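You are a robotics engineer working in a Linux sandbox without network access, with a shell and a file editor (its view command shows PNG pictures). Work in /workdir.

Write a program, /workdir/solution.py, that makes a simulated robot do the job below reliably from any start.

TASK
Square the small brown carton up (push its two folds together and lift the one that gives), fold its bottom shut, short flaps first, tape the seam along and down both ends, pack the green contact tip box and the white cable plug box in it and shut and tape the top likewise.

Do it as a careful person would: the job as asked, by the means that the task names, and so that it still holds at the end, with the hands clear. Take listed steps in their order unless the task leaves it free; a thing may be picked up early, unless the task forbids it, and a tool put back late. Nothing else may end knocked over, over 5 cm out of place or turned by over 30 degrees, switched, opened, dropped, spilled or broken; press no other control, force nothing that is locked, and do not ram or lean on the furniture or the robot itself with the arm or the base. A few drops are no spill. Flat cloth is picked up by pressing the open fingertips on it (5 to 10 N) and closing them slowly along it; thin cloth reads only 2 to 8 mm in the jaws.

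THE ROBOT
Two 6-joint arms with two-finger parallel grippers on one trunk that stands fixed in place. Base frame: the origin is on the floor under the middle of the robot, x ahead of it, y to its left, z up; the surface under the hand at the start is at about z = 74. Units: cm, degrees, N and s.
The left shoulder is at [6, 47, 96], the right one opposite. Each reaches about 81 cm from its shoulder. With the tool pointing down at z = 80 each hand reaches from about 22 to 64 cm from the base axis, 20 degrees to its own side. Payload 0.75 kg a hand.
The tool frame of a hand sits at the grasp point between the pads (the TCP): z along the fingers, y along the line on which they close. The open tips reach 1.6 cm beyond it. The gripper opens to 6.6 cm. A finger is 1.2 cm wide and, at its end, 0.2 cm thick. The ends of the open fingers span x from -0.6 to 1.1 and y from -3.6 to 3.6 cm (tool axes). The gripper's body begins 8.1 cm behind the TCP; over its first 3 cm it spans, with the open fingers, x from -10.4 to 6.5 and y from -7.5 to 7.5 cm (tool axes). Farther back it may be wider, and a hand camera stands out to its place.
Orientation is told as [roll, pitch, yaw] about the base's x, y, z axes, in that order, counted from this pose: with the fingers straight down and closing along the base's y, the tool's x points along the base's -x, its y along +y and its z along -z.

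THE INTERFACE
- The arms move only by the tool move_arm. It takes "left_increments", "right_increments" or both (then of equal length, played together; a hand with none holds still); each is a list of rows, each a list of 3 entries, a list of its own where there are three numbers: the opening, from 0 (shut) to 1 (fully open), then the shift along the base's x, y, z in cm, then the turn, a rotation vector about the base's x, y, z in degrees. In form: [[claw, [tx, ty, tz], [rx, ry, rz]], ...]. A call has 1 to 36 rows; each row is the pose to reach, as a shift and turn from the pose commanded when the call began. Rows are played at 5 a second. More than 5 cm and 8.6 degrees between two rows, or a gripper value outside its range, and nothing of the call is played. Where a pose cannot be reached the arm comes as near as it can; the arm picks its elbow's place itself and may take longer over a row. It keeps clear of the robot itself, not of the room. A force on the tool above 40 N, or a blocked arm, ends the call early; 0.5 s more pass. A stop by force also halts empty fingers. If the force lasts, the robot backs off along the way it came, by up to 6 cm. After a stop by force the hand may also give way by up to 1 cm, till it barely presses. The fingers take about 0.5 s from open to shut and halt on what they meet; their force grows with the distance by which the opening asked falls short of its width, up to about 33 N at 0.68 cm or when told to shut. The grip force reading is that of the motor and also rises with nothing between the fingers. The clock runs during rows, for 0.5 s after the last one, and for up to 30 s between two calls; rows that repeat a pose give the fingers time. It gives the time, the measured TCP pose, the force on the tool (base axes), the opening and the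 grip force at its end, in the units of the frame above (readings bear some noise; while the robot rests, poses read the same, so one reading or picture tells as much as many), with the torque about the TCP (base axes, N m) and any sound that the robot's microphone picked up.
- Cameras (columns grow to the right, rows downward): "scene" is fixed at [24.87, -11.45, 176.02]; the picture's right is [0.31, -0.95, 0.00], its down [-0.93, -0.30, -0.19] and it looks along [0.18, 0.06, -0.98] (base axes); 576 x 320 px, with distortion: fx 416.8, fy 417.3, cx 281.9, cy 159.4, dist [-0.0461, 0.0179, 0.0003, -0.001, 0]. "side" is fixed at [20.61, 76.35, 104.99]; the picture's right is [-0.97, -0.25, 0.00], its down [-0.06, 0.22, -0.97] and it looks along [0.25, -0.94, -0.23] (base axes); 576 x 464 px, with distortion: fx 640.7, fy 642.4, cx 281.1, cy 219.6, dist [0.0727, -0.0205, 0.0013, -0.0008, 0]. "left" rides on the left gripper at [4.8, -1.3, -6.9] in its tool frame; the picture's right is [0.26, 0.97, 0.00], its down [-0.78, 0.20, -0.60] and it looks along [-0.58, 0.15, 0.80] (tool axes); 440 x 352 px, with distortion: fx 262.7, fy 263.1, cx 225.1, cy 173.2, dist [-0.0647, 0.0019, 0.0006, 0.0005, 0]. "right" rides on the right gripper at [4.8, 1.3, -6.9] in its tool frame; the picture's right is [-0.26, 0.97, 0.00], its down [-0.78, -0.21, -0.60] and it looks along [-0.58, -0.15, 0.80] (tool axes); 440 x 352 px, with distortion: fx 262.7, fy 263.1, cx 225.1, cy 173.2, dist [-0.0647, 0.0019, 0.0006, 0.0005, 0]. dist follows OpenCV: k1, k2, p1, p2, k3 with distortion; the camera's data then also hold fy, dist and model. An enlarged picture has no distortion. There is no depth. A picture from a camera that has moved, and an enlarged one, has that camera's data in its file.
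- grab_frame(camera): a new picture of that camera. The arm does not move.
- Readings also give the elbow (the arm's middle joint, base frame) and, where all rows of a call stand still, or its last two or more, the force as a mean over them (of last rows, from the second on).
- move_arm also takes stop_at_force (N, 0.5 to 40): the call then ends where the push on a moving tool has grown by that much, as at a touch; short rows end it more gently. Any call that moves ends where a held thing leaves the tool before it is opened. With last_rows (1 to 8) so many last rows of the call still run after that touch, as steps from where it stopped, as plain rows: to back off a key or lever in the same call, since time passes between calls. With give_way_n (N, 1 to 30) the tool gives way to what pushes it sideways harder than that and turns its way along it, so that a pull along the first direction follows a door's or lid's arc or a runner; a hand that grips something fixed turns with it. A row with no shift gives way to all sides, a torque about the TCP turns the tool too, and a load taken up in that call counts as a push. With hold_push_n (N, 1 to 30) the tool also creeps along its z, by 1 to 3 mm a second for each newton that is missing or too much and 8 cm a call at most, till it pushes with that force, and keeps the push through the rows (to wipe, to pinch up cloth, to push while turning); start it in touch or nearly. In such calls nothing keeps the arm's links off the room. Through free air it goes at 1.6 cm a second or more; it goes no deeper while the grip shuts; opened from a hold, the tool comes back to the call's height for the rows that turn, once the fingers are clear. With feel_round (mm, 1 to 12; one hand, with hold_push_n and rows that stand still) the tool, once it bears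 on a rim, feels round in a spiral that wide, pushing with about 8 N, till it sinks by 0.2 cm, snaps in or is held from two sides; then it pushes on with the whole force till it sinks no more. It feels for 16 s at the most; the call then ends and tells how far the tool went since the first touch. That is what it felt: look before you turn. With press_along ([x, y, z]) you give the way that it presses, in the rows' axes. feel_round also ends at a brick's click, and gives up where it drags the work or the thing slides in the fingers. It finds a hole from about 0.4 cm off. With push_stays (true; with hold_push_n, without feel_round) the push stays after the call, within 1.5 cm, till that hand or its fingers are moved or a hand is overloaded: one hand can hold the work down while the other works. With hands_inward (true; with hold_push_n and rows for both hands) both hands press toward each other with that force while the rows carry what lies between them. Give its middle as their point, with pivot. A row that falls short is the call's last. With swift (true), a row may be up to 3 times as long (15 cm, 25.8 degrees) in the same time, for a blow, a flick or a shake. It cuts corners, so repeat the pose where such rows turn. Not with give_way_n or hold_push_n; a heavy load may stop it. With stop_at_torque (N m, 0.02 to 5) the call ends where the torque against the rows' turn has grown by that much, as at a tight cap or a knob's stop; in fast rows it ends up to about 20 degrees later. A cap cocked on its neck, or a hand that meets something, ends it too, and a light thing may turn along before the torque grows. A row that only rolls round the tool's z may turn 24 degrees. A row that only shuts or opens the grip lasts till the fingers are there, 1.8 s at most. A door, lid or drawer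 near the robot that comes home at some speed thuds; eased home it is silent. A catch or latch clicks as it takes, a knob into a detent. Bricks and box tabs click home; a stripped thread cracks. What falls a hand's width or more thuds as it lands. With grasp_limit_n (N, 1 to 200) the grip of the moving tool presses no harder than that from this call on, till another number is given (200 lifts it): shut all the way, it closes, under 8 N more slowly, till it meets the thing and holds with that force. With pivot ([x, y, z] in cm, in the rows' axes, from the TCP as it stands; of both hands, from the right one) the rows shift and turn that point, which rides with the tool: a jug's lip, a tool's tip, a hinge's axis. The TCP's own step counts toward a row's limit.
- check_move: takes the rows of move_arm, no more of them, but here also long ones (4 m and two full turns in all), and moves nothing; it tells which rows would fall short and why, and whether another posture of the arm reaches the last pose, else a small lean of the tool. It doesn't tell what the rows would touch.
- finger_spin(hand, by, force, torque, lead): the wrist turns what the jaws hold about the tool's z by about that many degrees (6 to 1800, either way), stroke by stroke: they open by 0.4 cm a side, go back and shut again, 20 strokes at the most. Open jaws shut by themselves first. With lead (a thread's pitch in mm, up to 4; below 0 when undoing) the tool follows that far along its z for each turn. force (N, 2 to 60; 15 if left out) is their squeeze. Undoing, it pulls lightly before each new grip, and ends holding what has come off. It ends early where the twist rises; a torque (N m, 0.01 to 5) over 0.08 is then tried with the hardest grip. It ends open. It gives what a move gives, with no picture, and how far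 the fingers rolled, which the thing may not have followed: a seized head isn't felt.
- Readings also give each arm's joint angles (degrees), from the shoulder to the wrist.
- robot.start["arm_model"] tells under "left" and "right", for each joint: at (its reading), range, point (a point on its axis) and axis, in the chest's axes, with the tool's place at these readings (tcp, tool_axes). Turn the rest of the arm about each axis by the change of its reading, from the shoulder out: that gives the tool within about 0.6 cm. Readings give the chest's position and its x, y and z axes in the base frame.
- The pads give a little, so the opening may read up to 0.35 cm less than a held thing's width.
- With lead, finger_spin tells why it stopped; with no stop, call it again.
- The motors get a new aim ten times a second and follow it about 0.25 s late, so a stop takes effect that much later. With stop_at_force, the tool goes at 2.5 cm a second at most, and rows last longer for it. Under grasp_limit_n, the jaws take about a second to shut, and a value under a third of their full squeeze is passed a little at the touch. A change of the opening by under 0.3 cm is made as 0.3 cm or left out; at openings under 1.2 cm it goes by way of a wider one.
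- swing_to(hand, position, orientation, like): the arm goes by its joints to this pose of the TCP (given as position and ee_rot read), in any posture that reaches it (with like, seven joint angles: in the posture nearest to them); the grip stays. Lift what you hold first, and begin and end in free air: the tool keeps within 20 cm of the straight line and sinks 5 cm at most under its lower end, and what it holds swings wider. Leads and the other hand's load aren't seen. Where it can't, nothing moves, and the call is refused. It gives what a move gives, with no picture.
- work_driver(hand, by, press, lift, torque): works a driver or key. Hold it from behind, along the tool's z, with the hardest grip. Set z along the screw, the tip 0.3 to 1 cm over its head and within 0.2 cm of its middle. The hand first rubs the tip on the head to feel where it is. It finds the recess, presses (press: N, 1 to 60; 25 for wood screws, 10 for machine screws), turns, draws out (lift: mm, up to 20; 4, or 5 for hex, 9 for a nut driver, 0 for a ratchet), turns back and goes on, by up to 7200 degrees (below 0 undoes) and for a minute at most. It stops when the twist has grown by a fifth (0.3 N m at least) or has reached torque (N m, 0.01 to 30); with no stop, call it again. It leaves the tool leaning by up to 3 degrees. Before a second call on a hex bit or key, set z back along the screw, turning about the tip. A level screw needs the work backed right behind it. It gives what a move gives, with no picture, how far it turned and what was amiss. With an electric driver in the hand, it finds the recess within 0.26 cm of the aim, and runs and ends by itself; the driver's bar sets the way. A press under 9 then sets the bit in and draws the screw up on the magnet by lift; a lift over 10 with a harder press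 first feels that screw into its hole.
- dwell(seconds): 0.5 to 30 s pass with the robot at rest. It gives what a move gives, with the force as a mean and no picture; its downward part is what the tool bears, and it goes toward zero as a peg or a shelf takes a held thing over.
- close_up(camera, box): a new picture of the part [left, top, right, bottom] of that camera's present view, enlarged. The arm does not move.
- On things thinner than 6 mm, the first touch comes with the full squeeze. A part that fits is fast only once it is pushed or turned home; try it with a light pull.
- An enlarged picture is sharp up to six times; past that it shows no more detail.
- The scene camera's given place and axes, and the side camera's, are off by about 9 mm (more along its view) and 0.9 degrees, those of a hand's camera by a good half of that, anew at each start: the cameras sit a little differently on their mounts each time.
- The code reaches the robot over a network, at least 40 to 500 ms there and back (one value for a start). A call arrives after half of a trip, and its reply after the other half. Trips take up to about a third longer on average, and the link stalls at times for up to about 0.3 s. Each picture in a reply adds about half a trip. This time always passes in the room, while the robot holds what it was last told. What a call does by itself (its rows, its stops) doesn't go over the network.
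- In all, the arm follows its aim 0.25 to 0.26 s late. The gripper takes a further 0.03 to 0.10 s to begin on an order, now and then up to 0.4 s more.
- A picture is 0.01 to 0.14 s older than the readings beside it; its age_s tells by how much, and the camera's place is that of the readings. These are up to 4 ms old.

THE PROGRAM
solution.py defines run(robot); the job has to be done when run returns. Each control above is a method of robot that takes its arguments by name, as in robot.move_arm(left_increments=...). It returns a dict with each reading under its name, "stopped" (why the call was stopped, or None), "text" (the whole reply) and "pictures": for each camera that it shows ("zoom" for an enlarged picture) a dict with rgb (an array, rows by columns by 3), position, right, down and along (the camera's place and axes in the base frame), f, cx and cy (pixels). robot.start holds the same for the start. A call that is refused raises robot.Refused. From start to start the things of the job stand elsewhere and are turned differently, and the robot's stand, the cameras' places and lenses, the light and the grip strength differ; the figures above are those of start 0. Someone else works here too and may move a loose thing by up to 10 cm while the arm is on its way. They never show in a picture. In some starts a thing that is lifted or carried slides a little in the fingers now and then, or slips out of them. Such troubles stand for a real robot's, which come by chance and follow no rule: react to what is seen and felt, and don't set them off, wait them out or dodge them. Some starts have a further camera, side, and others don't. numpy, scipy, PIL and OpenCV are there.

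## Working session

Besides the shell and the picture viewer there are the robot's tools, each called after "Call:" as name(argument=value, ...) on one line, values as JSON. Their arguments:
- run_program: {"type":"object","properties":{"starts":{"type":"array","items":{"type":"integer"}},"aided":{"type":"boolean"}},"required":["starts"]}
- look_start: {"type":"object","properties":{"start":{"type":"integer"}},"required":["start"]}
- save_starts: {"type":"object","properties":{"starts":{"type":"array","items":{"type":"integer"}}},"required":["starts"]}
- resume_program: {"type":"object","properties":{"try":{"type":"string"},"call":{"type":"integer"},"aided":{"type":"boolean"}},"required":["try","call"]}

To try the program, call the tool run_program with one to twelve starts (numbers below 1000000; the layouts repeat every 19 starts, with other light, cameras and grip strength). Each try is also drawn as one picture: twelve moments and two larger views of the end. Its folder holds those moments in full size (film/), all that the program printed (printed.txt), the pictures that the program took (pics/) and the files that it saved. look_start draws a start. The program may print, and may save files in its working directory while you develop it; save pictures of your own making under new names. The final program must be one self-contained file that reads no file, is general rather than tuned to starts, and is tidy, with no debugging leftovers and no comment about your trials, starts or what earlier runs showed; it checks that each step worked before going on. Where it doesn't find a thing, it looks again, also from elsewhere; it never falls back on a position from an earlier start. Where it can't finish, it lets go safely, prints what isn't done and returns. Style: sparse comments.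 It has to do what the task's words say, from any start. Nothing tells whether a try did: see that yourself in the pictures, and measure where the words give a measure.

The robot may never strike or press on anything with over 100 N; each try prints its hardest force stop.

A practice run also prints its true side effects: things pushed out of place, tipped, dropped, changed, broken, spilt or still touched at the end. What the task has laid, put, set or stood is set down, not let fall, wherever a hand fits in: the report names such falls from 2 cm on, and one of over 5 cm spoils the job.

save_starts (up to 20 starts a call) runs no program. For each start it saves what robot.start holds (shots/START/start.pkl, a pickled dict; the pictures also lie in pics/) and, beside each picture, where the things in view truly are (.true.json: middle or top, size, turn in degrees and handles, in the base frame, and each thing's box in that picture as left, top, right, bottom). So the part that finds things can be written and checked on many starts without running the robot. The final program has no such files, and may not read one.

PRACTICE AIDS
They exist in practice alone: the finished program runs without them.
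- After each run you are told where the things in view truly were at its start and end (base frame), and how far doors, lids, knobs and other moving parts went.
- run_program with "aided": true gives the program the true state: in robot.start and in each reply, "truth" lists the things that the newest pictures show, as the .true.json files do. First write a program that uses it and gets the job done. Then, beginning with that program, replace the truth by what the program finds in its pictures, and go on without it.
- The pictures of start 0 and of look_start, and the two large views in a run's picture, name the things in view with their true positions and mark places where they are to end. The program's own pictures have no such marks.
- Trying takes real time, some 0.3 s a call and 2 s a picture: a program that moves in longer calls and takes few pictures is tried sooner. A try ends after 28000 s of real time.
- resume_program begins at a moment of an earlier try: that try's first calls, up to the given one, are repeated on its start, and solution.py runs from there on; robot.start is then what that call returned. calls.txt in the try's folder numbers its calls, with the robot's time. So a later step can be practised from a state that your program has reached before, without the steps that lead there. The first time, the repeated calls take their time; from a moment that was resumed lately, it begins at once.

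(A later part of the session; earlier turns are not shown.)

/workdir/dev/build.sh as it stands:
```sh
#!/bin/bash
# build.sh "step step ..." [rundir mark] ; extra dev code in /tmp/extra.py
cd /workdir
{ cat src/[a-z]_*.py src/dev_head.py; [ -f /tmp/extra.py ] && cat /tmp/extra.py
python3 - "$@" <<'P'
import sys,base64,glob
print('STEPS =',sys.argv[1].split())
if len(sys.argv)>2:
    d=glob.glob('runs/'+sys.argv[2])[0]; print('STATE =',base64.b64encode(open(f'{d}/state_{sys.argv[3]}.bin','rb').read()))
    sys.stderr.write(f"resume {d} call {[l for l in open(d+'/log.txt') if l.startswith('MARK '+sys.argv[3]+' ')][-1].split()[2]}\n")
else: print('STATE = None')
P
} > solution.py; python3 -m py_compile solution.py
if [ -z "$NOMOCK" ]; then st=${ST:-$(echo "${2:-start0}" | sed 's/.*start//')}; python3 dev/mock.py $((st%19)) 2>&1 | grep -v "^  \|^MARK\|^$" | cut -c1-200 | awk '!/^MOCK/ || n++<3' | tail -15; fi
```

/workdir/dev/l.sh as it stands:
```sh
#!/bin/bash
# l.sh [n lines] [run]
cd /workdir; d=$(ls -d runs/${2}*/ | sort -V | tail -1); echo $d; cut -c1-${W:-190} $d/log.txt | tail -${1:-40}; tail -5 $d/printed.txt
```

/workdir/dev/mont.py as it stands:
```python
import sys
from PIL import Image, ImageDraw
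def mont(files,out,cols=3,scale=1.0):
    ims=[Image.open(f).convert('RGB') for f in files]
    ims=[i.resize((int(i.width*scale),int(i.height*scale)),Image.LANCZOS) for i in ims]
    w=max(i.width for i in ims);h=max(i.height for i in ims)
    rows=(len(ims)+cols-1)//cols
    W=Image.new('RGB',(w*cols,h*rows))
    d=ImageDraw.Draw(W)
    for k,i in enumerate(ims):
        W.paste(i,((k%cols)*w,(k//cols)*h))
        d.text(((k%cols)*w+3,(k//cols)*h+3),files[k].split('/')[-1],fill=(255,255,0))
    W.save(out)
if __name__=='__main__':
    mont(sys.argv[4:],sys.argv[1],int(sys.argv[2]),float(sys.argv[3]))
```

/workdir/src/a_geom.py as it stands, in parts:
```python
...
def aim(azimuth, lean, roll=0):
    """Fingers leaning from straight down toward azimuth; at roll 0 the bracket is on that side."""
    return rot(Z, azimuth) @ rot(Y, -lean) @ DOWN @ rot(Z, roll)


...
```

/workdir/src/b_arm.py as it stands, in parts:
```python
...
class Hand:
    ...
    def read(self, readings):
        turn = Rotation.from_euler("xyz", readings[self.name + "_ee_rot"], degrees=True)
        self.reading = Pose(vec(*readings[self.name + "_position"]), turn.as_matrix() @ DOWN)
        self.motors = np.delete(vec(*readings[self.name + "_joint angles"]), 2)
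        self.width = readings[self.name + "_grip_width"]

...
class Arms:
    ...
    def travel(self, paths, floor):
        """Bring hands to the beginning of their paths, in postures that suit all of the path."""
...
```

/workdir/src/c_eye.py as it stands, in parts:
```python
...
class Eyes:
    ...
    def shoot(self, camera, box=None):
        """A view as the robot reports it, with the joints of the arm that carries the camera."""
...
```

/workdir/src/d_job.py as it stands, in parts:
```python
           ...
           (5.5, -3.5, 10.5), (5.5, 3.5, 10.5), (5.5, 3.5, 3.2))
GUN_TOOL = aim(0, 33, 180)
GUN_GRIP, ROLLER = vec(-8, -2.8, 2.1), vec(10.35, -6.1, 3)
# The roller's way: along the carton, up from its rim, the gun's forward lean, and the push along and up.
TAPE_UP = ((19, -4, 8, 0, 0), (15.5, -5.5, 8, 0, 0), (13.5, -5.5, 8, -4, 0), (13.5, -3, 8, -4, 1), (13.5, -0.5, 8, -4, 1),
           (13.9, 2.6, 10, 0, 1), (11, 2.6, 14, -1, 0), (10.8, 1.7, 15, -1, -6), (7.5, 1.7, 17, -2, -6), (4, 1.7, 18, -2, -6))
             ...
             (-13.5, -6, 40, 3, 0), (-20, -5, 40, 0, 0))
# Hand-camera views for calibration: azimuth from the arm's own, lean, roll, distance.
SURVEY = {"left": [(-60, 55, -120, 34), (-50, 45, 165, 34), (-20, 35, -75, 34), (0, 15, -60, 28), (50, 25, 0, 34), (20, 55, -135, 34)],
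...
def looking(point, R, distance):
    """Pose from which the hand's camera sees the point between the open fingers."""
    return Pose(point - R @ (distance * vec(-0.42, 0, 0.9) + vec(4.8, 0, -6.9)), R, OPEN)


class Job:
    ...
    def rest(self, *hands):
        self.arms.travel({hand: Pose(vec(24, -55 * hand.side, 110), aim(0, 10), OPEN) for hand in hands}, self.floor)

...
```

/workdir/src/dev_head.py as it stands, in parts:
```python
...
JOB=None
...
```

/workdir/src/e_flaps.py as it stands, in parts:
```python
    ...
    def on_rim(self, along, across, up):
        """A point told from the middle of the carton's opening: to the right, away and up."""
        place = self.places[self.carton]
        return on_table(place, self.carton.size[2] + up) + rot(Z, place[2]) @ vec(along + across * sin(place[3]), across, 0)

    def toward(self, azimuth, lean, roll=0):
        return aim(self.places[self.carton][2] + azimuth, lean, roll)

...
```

Call:
resume_program(try="067_start0", call=258, aided=true)

```text
start 0: the program ran to its end; ended at 464 s after 16 calls; force stops 0; side effects: sp carton back bottom is still touched; sp carton front bottom is still touched; sp gun is still touched; picture: runs/069_start0/film.png
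truly, at the start (base frame, cm): small brown carton middle [46.1, -7.1, 74.2], turned -90.0 degrees; green contact tip box middle [40.8, 17.8, 75.7], turned 77.0 degrees; small brown carton inside top [41.7, -7.1, 82.8], turned -90.0 degrees; white cable plug box middle [56.5, 21.0, 76.2], turned -20.0 degrees; small brown carton left bottom flap middle [37.1, -3.7, 74.9], turned to 0.0 degrees (shut 90.0, open 0.0); small brown carton left wall middle [46.1, -3.6, 74.9], turned to 2.0 degrees (shut 90.0, open 0.0); small brown carton front bottom flap middle [36.8, -7.2, 74.2], turned to 0.0 degrees (shut 90.0, open 0.0); small brown carton back bottom flap middle [36.9, -24.2, 75.2], turned to 0.0 degrees (shut 90.0, open 0.0); small brown carton left top flap middle [55.1, -3.5, 74.9], turned to 0.0 degrees (shut 90.0, open 0.0); folded orange t-shirt middle [51.0, 46.6, 76.9], turned -89.0 degrees; folded orange t-shirt middle [51.6, 45.8, 74.9], turned -91.0 degrees; small brown carton back wall middle [46.3, -24.1, 75.2], turned to 178.0 degrees (shut 90.0, open 0.0); small brown carton front top flap middle [55.5, -7.1, 74.2], turned to 0.0 degrees (shut 90.0, open 0.0)
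truly, at the end (base frame, cm): small brown carton middle [45.7, -9.3, 87.6], turned 131.0 degrees; green contact tip box middle [35.4, 23.9, 75.7], turned 77.0 degrees; small brown carton inside top [39.2, -15.0, 92.1], turned 131.0 degrees; white cable plug box middle [53.0, 21.6, 76.2], turned -14.0 degrees; small brown carton right bottom flap middle [33.9, -9.1, 92.3], turned to 90.0 degrees (shut 90.0, open 0.0); small brown carton back bottom flap middle [35.9, -17.9, 92.7], turned to 90.3 degrees (shut 90.0, open 0.0); small brown carton front bottom flap middle [42.4, -12.1, 92.7], turned to 90.3 degrees (shut 90.0, open 0.0); red tape gun middle [45.9, -22.7, 110.4], turned -11.0 degrees; small brown carton right wall middle [31.1, -5.9, 87.6], turned to 89.9 degrees (shut 90.0, open 0.0); small brown carton back wall middle [32.6, -20.7, 87.6], turned to 90.1 degrees (shut 90.0, open 0.0); small brown carton left bottom flap middle [44.4, -20.9, 92.3], turned to 90.0 degrees (shut 90.0, open 0.0); small brown carton right top flap middle [31.1, -5.9, 78.6], turned to -0.0 degrees (shut 90.0, open 0.0); small brown carton back top flap middle [32.6, -20.8, 78.3], turned to -1.2 degrees (shut 90.0, open 0.0); small brown carton front top flap middle [45.5, -9.4, 78.3], turned to 2.5 degrees (shut 90.0, open 0.0); carton leaflet middle [75.2, -23.2, 87.3], turned -93.0 degrees
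truly, parts that move: small brown carton left bottom flap turns from 90 (shut) to 0 (open) degrees: 0 at the start, 0 to 90 on the way, 90 at the end; small brown carton left wall turns from 90 (shut) to 0 (open) degrees: 2 at the start, 2 to 89.9 on the way, 89.9 at the end; small brown carton front bottom flap turns from 90 (shut) to 0 (open) degrees: 0 at the start, 0 to 90.3 on the way, 90.3 at the end; small brown carton back bottom flap turns from 90 (shut) to 0 (open) degrees: 0 at the start, 0 to 90.3 on the way, 90.3 at the end; small brown carton left top flap turns from 90 (shut) to 0 (open) degrees: 0 at the start, 0 to 0 on the way, 0 at the end; small brown carton back wall turns from 90 (shut) to 0 (open) degrees: 178 at the start, 90.1 to 178 on the way, 90.1 at the end; small brown carton front top flap turns from 90 (shut) to 0 (open) degrees: 0 at the start, 0 to 2.6 on the way, 2.5 at the end; small brown carton right bottom flap turns from 90 (shut) to 0 (open) degrees: 90 at the start, 90 to 90 on the way, 90 at the end
```

```bash
cd /workdir && W=190 dev/l.sh 90; python3 dev/mont.py m1.png 3 0.9 runs/069_start0/pics/*_right.png
```

```text
runs/069_start0/
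   260 table roller [ 46.  -11.6 -15.9] dev [-0.  0.  0.] e [ 0.2  0.1 -0.2] w 2.17 c [ 39.1 -15.  131. ]
   263 lift roller [ 45.9 -11.6 -12.9] dev [-0.  6.  1.] e [-0.   0.  -0.4] w 2.17 c [ 39.1 -15.  131. ]
   267 vert roller [18.9  1.5 -4.4] dev [-1.  6. -0.] e [-0.   0.2 -0.3] w 2.17 c [ 39.1 -15.  131. ]
   270 near roller [15.4  1.4 -6.1] dev [-1.  6. -0.] e [ 0.1 -0.  -0.3] w 2.17 c [ 39.1 -15.  131. ]
   274 over roller [7.3 1.4 3.5] dev [-1.  6.  0.] e [ 0.2  0.  -0.4] w 2.17 c [ 39.1 -15.  131. ]
MARK exp 274
```

View /workdir/m1.png

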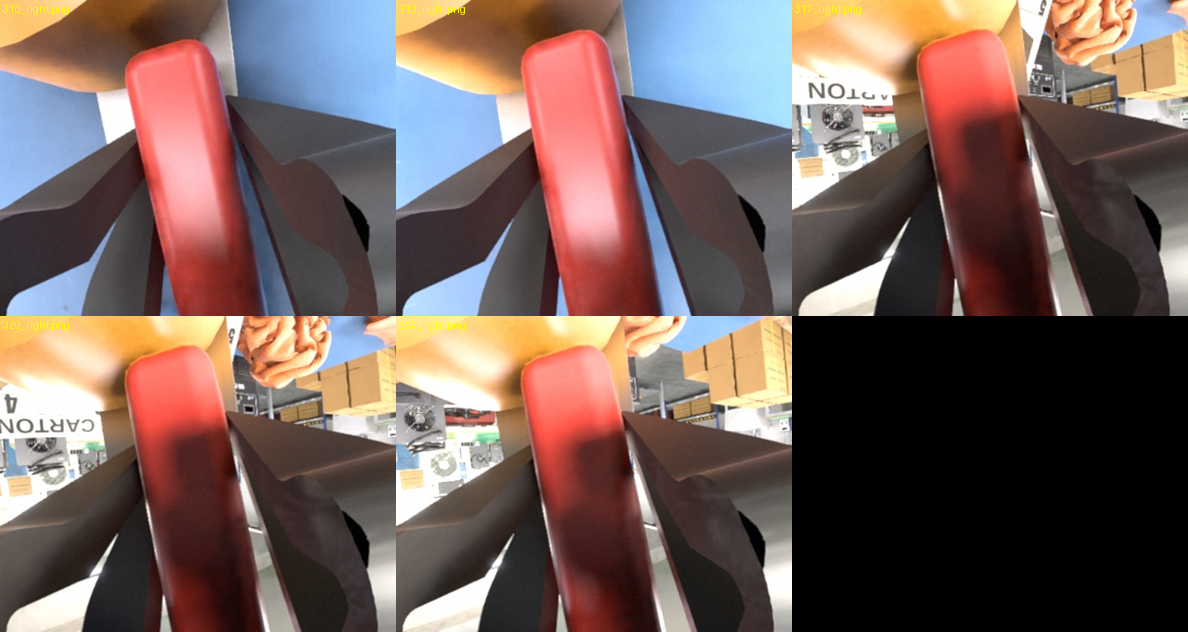

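```bash
cd /workdir && python3 - <<'P'
p='src/d_job.py'; s=open(p).read()
s=s.replace("GUN_TOOL = aim(0, 33, 180)","GUN_TOOL = aim(0, 38, 180)  # leaning so, the gripper's bracket lies on the handle's tail and the gun cannot droop")
old=s[s.index("TAPE_UP ="):s.index("# Hand-camera views for")]
s=s.replace(old,'''TAPE_UP = ((19, -4, 8, 0, 0), (15.5, -5.5, 8, 0, 0), (13.5, -5.5, 8, -5.5, 0), (13.5, -3, 8, -5.5, 1), (13.5, -0.6, 8, -5.5, 1),
           (13.9, 2.3, 10, 0, 1), (11.4, 2.5, 14, -1, 0), (11.2, 1.7, 15, -1, -7), (7.5, 1.7, 17, -2, -7), (4, 1.7, 18, -2, -7))
TAPE_DOWN = ((0, 1.7, 18, -2, -7), (-4, 1.7, 22, -2, -7), (-8, 1.7, 38, -2, -6), (-11.6, 1.7, 56, -2, -5), (-14.2, 1, 56, -1, 0),
             (-14.2, -0.6, 56, 0, 0), (-13.5, -0.6, 56, 5, 0), (-13.5, -3, 56, 5, -1), (-13.5, -6, 56, 5, -1),
             (-19, -5, 48, 0, 0), (-21, 5, 30, 0, 0))
''')
open(p,'w').write(s)
P
cat > /tmp/extra.py <<'P'
def exp():
    J=JOB; A=J.arms; h=J.right
    A.travel({h:looking(J.on_rim(12,0,-2),J.toward(150,60),24)},90); J.eyes.shoot('right'); J.rest(h)
P
dev/build.sh "take_gun lay_tape anchor lay_tape2 put_gun_back exp()" 067_start0 fold_long_flaps
```

```text
== 0 rows 507resume runs/067_start0 call 248
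```

Call:
resume_program(try="067_start0", call=248, aided=true)

```text
start 0: the program ran to its end; ended at 566 s after 79 calls; force stops 0; side effects: none; picture: runs/070_start0/film.png
truly, at the start (base frame, cm): small brown carton middle [46.1, -7.1, 74.2], turned -90.0 degrees; green contact tip box middle [40.8, 17.8, 75.7], turned 77.0 degrees; small brown carton inside top [41.7, -7.1, 82.8], turned -90.0 degrees; white cable plug box middle [56.5, 21.0, 76.2], turned -20.0 degrees; small brown carton left bottom flap middle [37.1, -3.7, 74.9], turned to 0.0 degrees (shut 90.0, open 0.0); small brown carton left wall middle [46.1, -3.6, 74.9], turned to 2.0 degrees (shut 90.0, open 0.0); small brown carton front bottom flap middle [36.8, -7.2, 74.2], turned to 0.0 degrees (shut 90.0, open 0.0); small brown carton back bottom flap middle [36.9, -24.2, 75.2], turned to 0.0 degrees (shut 90.0, open 0.0); small brown carton left top flap middle [55.1, -3.5, 74.9], turned to 0.0 degrees (shut 90.0, open 0.0); folded orange t-shirt middle [51.0, 46.6, 76.9], turned -89.0 degrees; folded orange t-shirt middle [51.6, 45.8, 74.9], turned -91.0 degrees; small brown carton back wall middle [46.3, -24.1, 75.2], turned to 178.0 degrees (shut 90.0, open 0.0); small brown carton front top flap middle [55.5, -7.1, 74.2], turned to 0.0 degrees (shut 90.0, open 0.0)
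truly, at the end (base frame, cm): small brown carton middle [45.4, -9.4, 87.6], turned 131.0 degrees; green contact tip box middle [35.4, 23.9, 75.7], turned 77.0 degrees; small brown carton inside top [38.9, -15.2, 92.1], turned 131.0 degrees; white cable plug box middle [53.0, 21.6, 76.2], turned -14.0 degrees; red tape gun middle [46.9, -54.6, 76.9], turned 9.0 degrees; small brown carton back wall middle [32.4, -20.9, 87.6], turned to 90.1 degrees (shut 90.0, open 0.0); small brown carton back bottom flap middle [35.7, -18.1, 92.7], turned to 90.2 degrees (shut 90.0, open 0.0); small brown carton left bottom flap middle [44.1, -21.1, 92.3], turned to 90.0 degrees (shut 90.0, open 0.0); folded orange t-shirt middle [51.0, 46.6, 76.9], turned -89.0 degrees; small brown carton left wall middle [47.0, -24.3, 87.6], turned to 89.9 degrees (shut 90.0, open 0.0)
truly, parts that move: small brown carton left bottom flap turns from 90 (shut) to 0 (open) degrees: 0 at the start, 0 to 90 on the way, 90 at the end; small brown carton left wall turns from 90 (shut) to 0 (open) degrees: 2 at the start, 2 to 89.9 on the way, 89.9 at the end; small brown carton front bottom flap turns from 90 (shut) to 0 (open) degrees: 0 at the start, 0 to 90.3 on the way, 90.3 at the end; small brown carton back bottom flap turns from 90 (shut) to 0 (open) degrees: 0 at the start, 0 to 90.3 on the way, 90.2 at the end; small brown carton left top flap turns from 90 (shut) to 0 (open) degrees: 0 at the start, 0 to 0 on the way, 0 at the end; small brown carton back wall turns from 90 (shut) to 0 (open) degrees: 178 at the start, 90.1 to 178 on the way, 90.1 at the end; small brown carton front top flap turns from 90 (shut) to 0 (open) degrees: 0 at the start, 0 to 6.6 on the way, 0.7 at the end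; small brown carton right bottom flap turns from 90 (shut) to 0 (open) degrees: 85.7 at the start, 85.7 to 90 on the way, 90 at the end
```

```bash
cd /workdir && W=190 dev/l.sh 90; d=$(ls -d runs/*/ | sort -V | tail -1); python3 dev/mont.py m1.png 3 0.8 $(ls $d/pics/*_right.png | tail -1) $(ls $d/pics/*_side.png | tail -1) $(ls $d/pics/*_scene.png | tail -1)
```

```text
runs/070_start0/
  see 251 tape  2 [ 49.3 -53.6   6. ] [-0.  -0.8 -2. ]
  see 254 tape  1 [ 48.6 -53.5   7.6] [-0.7 -0.6 -0.4]
   259 gun l[-0.21 -0.23 -0.33] r[-0.01  0.04 -0.  ] W89.9 backB:90 c:[45.7, -9.3, 87.6] y131.0 t90 frontB:90 frontT:3 leftB:90 rightB:90
MARK take_gun 260
  see 261 carto 1 [ 39.  -15.3 -48.6   0.5  90.   90.   90. ] [-0.1 -0.3  0.4]
   265 (15.5, -5.5, 8) roller [15.3  1.3 -6.2] dev [-1.  4. -0.] e [-0.1  0.  -0.4] w 2.17 c [ 39.1 -15.  131. ]
   269 (13.5, -5.5, 8) roller [13.7  1.5 -6.2] dev [-1.  4.  0.] e [-0.1  0.2 -0.3] w 2.20 c [ 39. -15. 131.]
  >> 270 heard: rip
   271 (13.5, -3, 8) roller [13.6  1.6 -3.3] dev [-1.  4.  0.] e [-0.2  0.2  0.1] w 2.17 c [ 39. -15. 131.]
  >> 272 heard: rip
   273 (13.5, -0.6, 8) roller [13.8  1.6 -0.9] dev [0. 4. 1.] e [-0.3  0.3  0.1] w 2.20 c [ 39. -15. 131.]
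   275 (13.9, 2.3, 10) roller [14.2  1.9  2.3] dev [-0.  5.  1.] e [-0.1  0.1  0.3] w 2.17 c [ 39. -15. 131.]
   277 (11.4, 2.5, 14) roller [11.2  1.6  2.1] dev [-1.  4.  1.] e [-0.2  0.3 -0.2] w 2.17 c [ 39. -15. 131.]
  >> 278 heard: rip
   279 (11.2, 1.7, 15) roller [11.1  1.5  1.8] dev [-1.  3.  0.] e [-0.3  0.2  0.4] w 2.20 c [ 39. -15. 131.]
  >> 280 heard: rip
   281 (7.5, 1.7, 17) roller [8.1 1.1 1.8] dev [-1.  3.  1.] e [-0.5  0.   0.3] w 2.17 c [ 38.9 -15.1 131. ]
  >> 282 heard: rip
   283 (4, 1.7, 18) roller [4.7 0.5 1.7] dev [-2.  1.  1.] e [-0.2  0.2  0.2] w 2.20 c [ 38.9 -15.1 131. ]
MARK lay_tape 283
   288 anchor F l[ 1. -1. 27.] r[ 1. -2.  8.] l[ 0.09  0.11 -0.28] r[-0.19  0.39  0.07] W89.9 backB:90 c:[45.4, -9.4, 87.6] y131.0 t90 frontB:90 leftB:90 rightB:90
MARK anchor 288
  >> 289 heard: rip
   290 (0, 1.7, 18) roller [0.9 0.4 1.7] dev [-1.  1.  1.] e [-0.3  0.3  0.1] w 2.20 c [ 38.8 -15.1 131. ]
  >> 291 heard: rip
   292 (-4, 1.7, 22) roller [-2.9  0.5  1.8] dev [-1.  1.  1.] e [-0.2  0.2  0. ] w 2.20 c [ 38.8 -15.1 131. ]
  >> 293 heard: rip, rip
   294 (-8, 1.7, 38) roller [-7.3  0.2  1.7] dev [-1.  1.  1.] e [-0.4  0.3 -0.3] w 2.20 c [ 38.8 -15.1 131. ]
  >> 295 heard: rip
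   296 (-11.6, 1.7, 56) roller [-11.3   0.    1.7] dev [-1.  1.  2.] e [-0.6  0.2 -0.5] w 2.20 c [ 38.8 -15.1 131. ]
   298 (-14.2, 1, 56) roller [-14.5   0.2   0.7] dev [-1.  2. -0.] e [-0.6  0.1 -0. ] w 2.17 c [ 38.8 -15.1 131. ]
   300 (-14.2, -0.6, 56) roller [-14.3   0.2  -0.8] dev [-1.  2. -0.] e [-0.6  0.1  0. ] w 2.17 c [ 38.8 -15.1 131. ]
  >> 301 heard: rip
   302 (-13.5, -0.6, 56) roller [-13.5   0.3  -1.7] dev [-0.  1. -1.] e [-0.1  0.2 -0.8] w 2.20 c [ 38.8 -15.1 131. ]
  >> 303 heard: rip
   304 (-13.5, -3, 56) roller [-13.5   0.   -4.1] dev [ 1.  1. -2.] e [ 0.  -0.2 -0.4] w 2.20 c [ 38.8 -15.1 131. ]
   306 (-13.5, -6, 56) roller [-13.8  -0.   -7.2] dev [-0.  1. -3.] e [-0.  -0.2 -0.6] w 2.20 c [ 38.9 -15.1 131. ]
   308 (-19, -5, 48) roller [-19.4  -0.4  -5.6] dev [-0.  1. -2.] e [-0.4 -0.2 -0.1] w 2.20 c [ 38.9 -15.1 131. ]
  >> 309 heard: snap
   310 (-21, 5, 30) roller [-21.5  -0.4   4.1] dev [-1.  1. -2.] e [-0.3  0.2 -0.7] w 2.20 c [ 38.9 -15.1 131. ]
MARK lay_tape2 314
   323 taped l[-0.45 -0.26 -0.03] r[-0.15 -0.04 -0.03] W89.9 backB:90 c:[45.4, -9.4, 87.6] y131.0 t90 leftB:90
   324 taped l[-0.45 -0.26 -0.03] r[-0.15 -0.04 -0.03] W89.9 backB:90 c:[45.4, -9.4, 87.6] y131.0 t90 leftB:90
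MARK put_gun_back 324
MARK exp 327
```

View /workdir/m1.png

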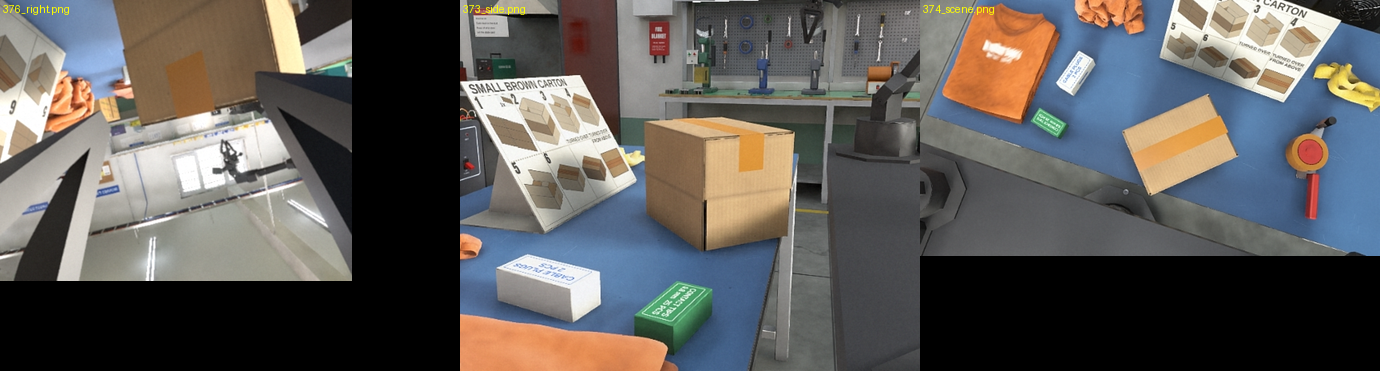

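```bash
cd /workdir; ls; wc -l src/*
```

```text
__pycache__
dev
m1.png
m2.png
pics
runs
shots
solution.py
src
start0
  105 src/a_geom.py
  246 src/b_arm.py
  343 src/c_eye.py
  364 src/d_job.py
  117 src/dev_head.py
  202 src/e_flaps.py
   74 src/f_tape.py
 1451 total
```

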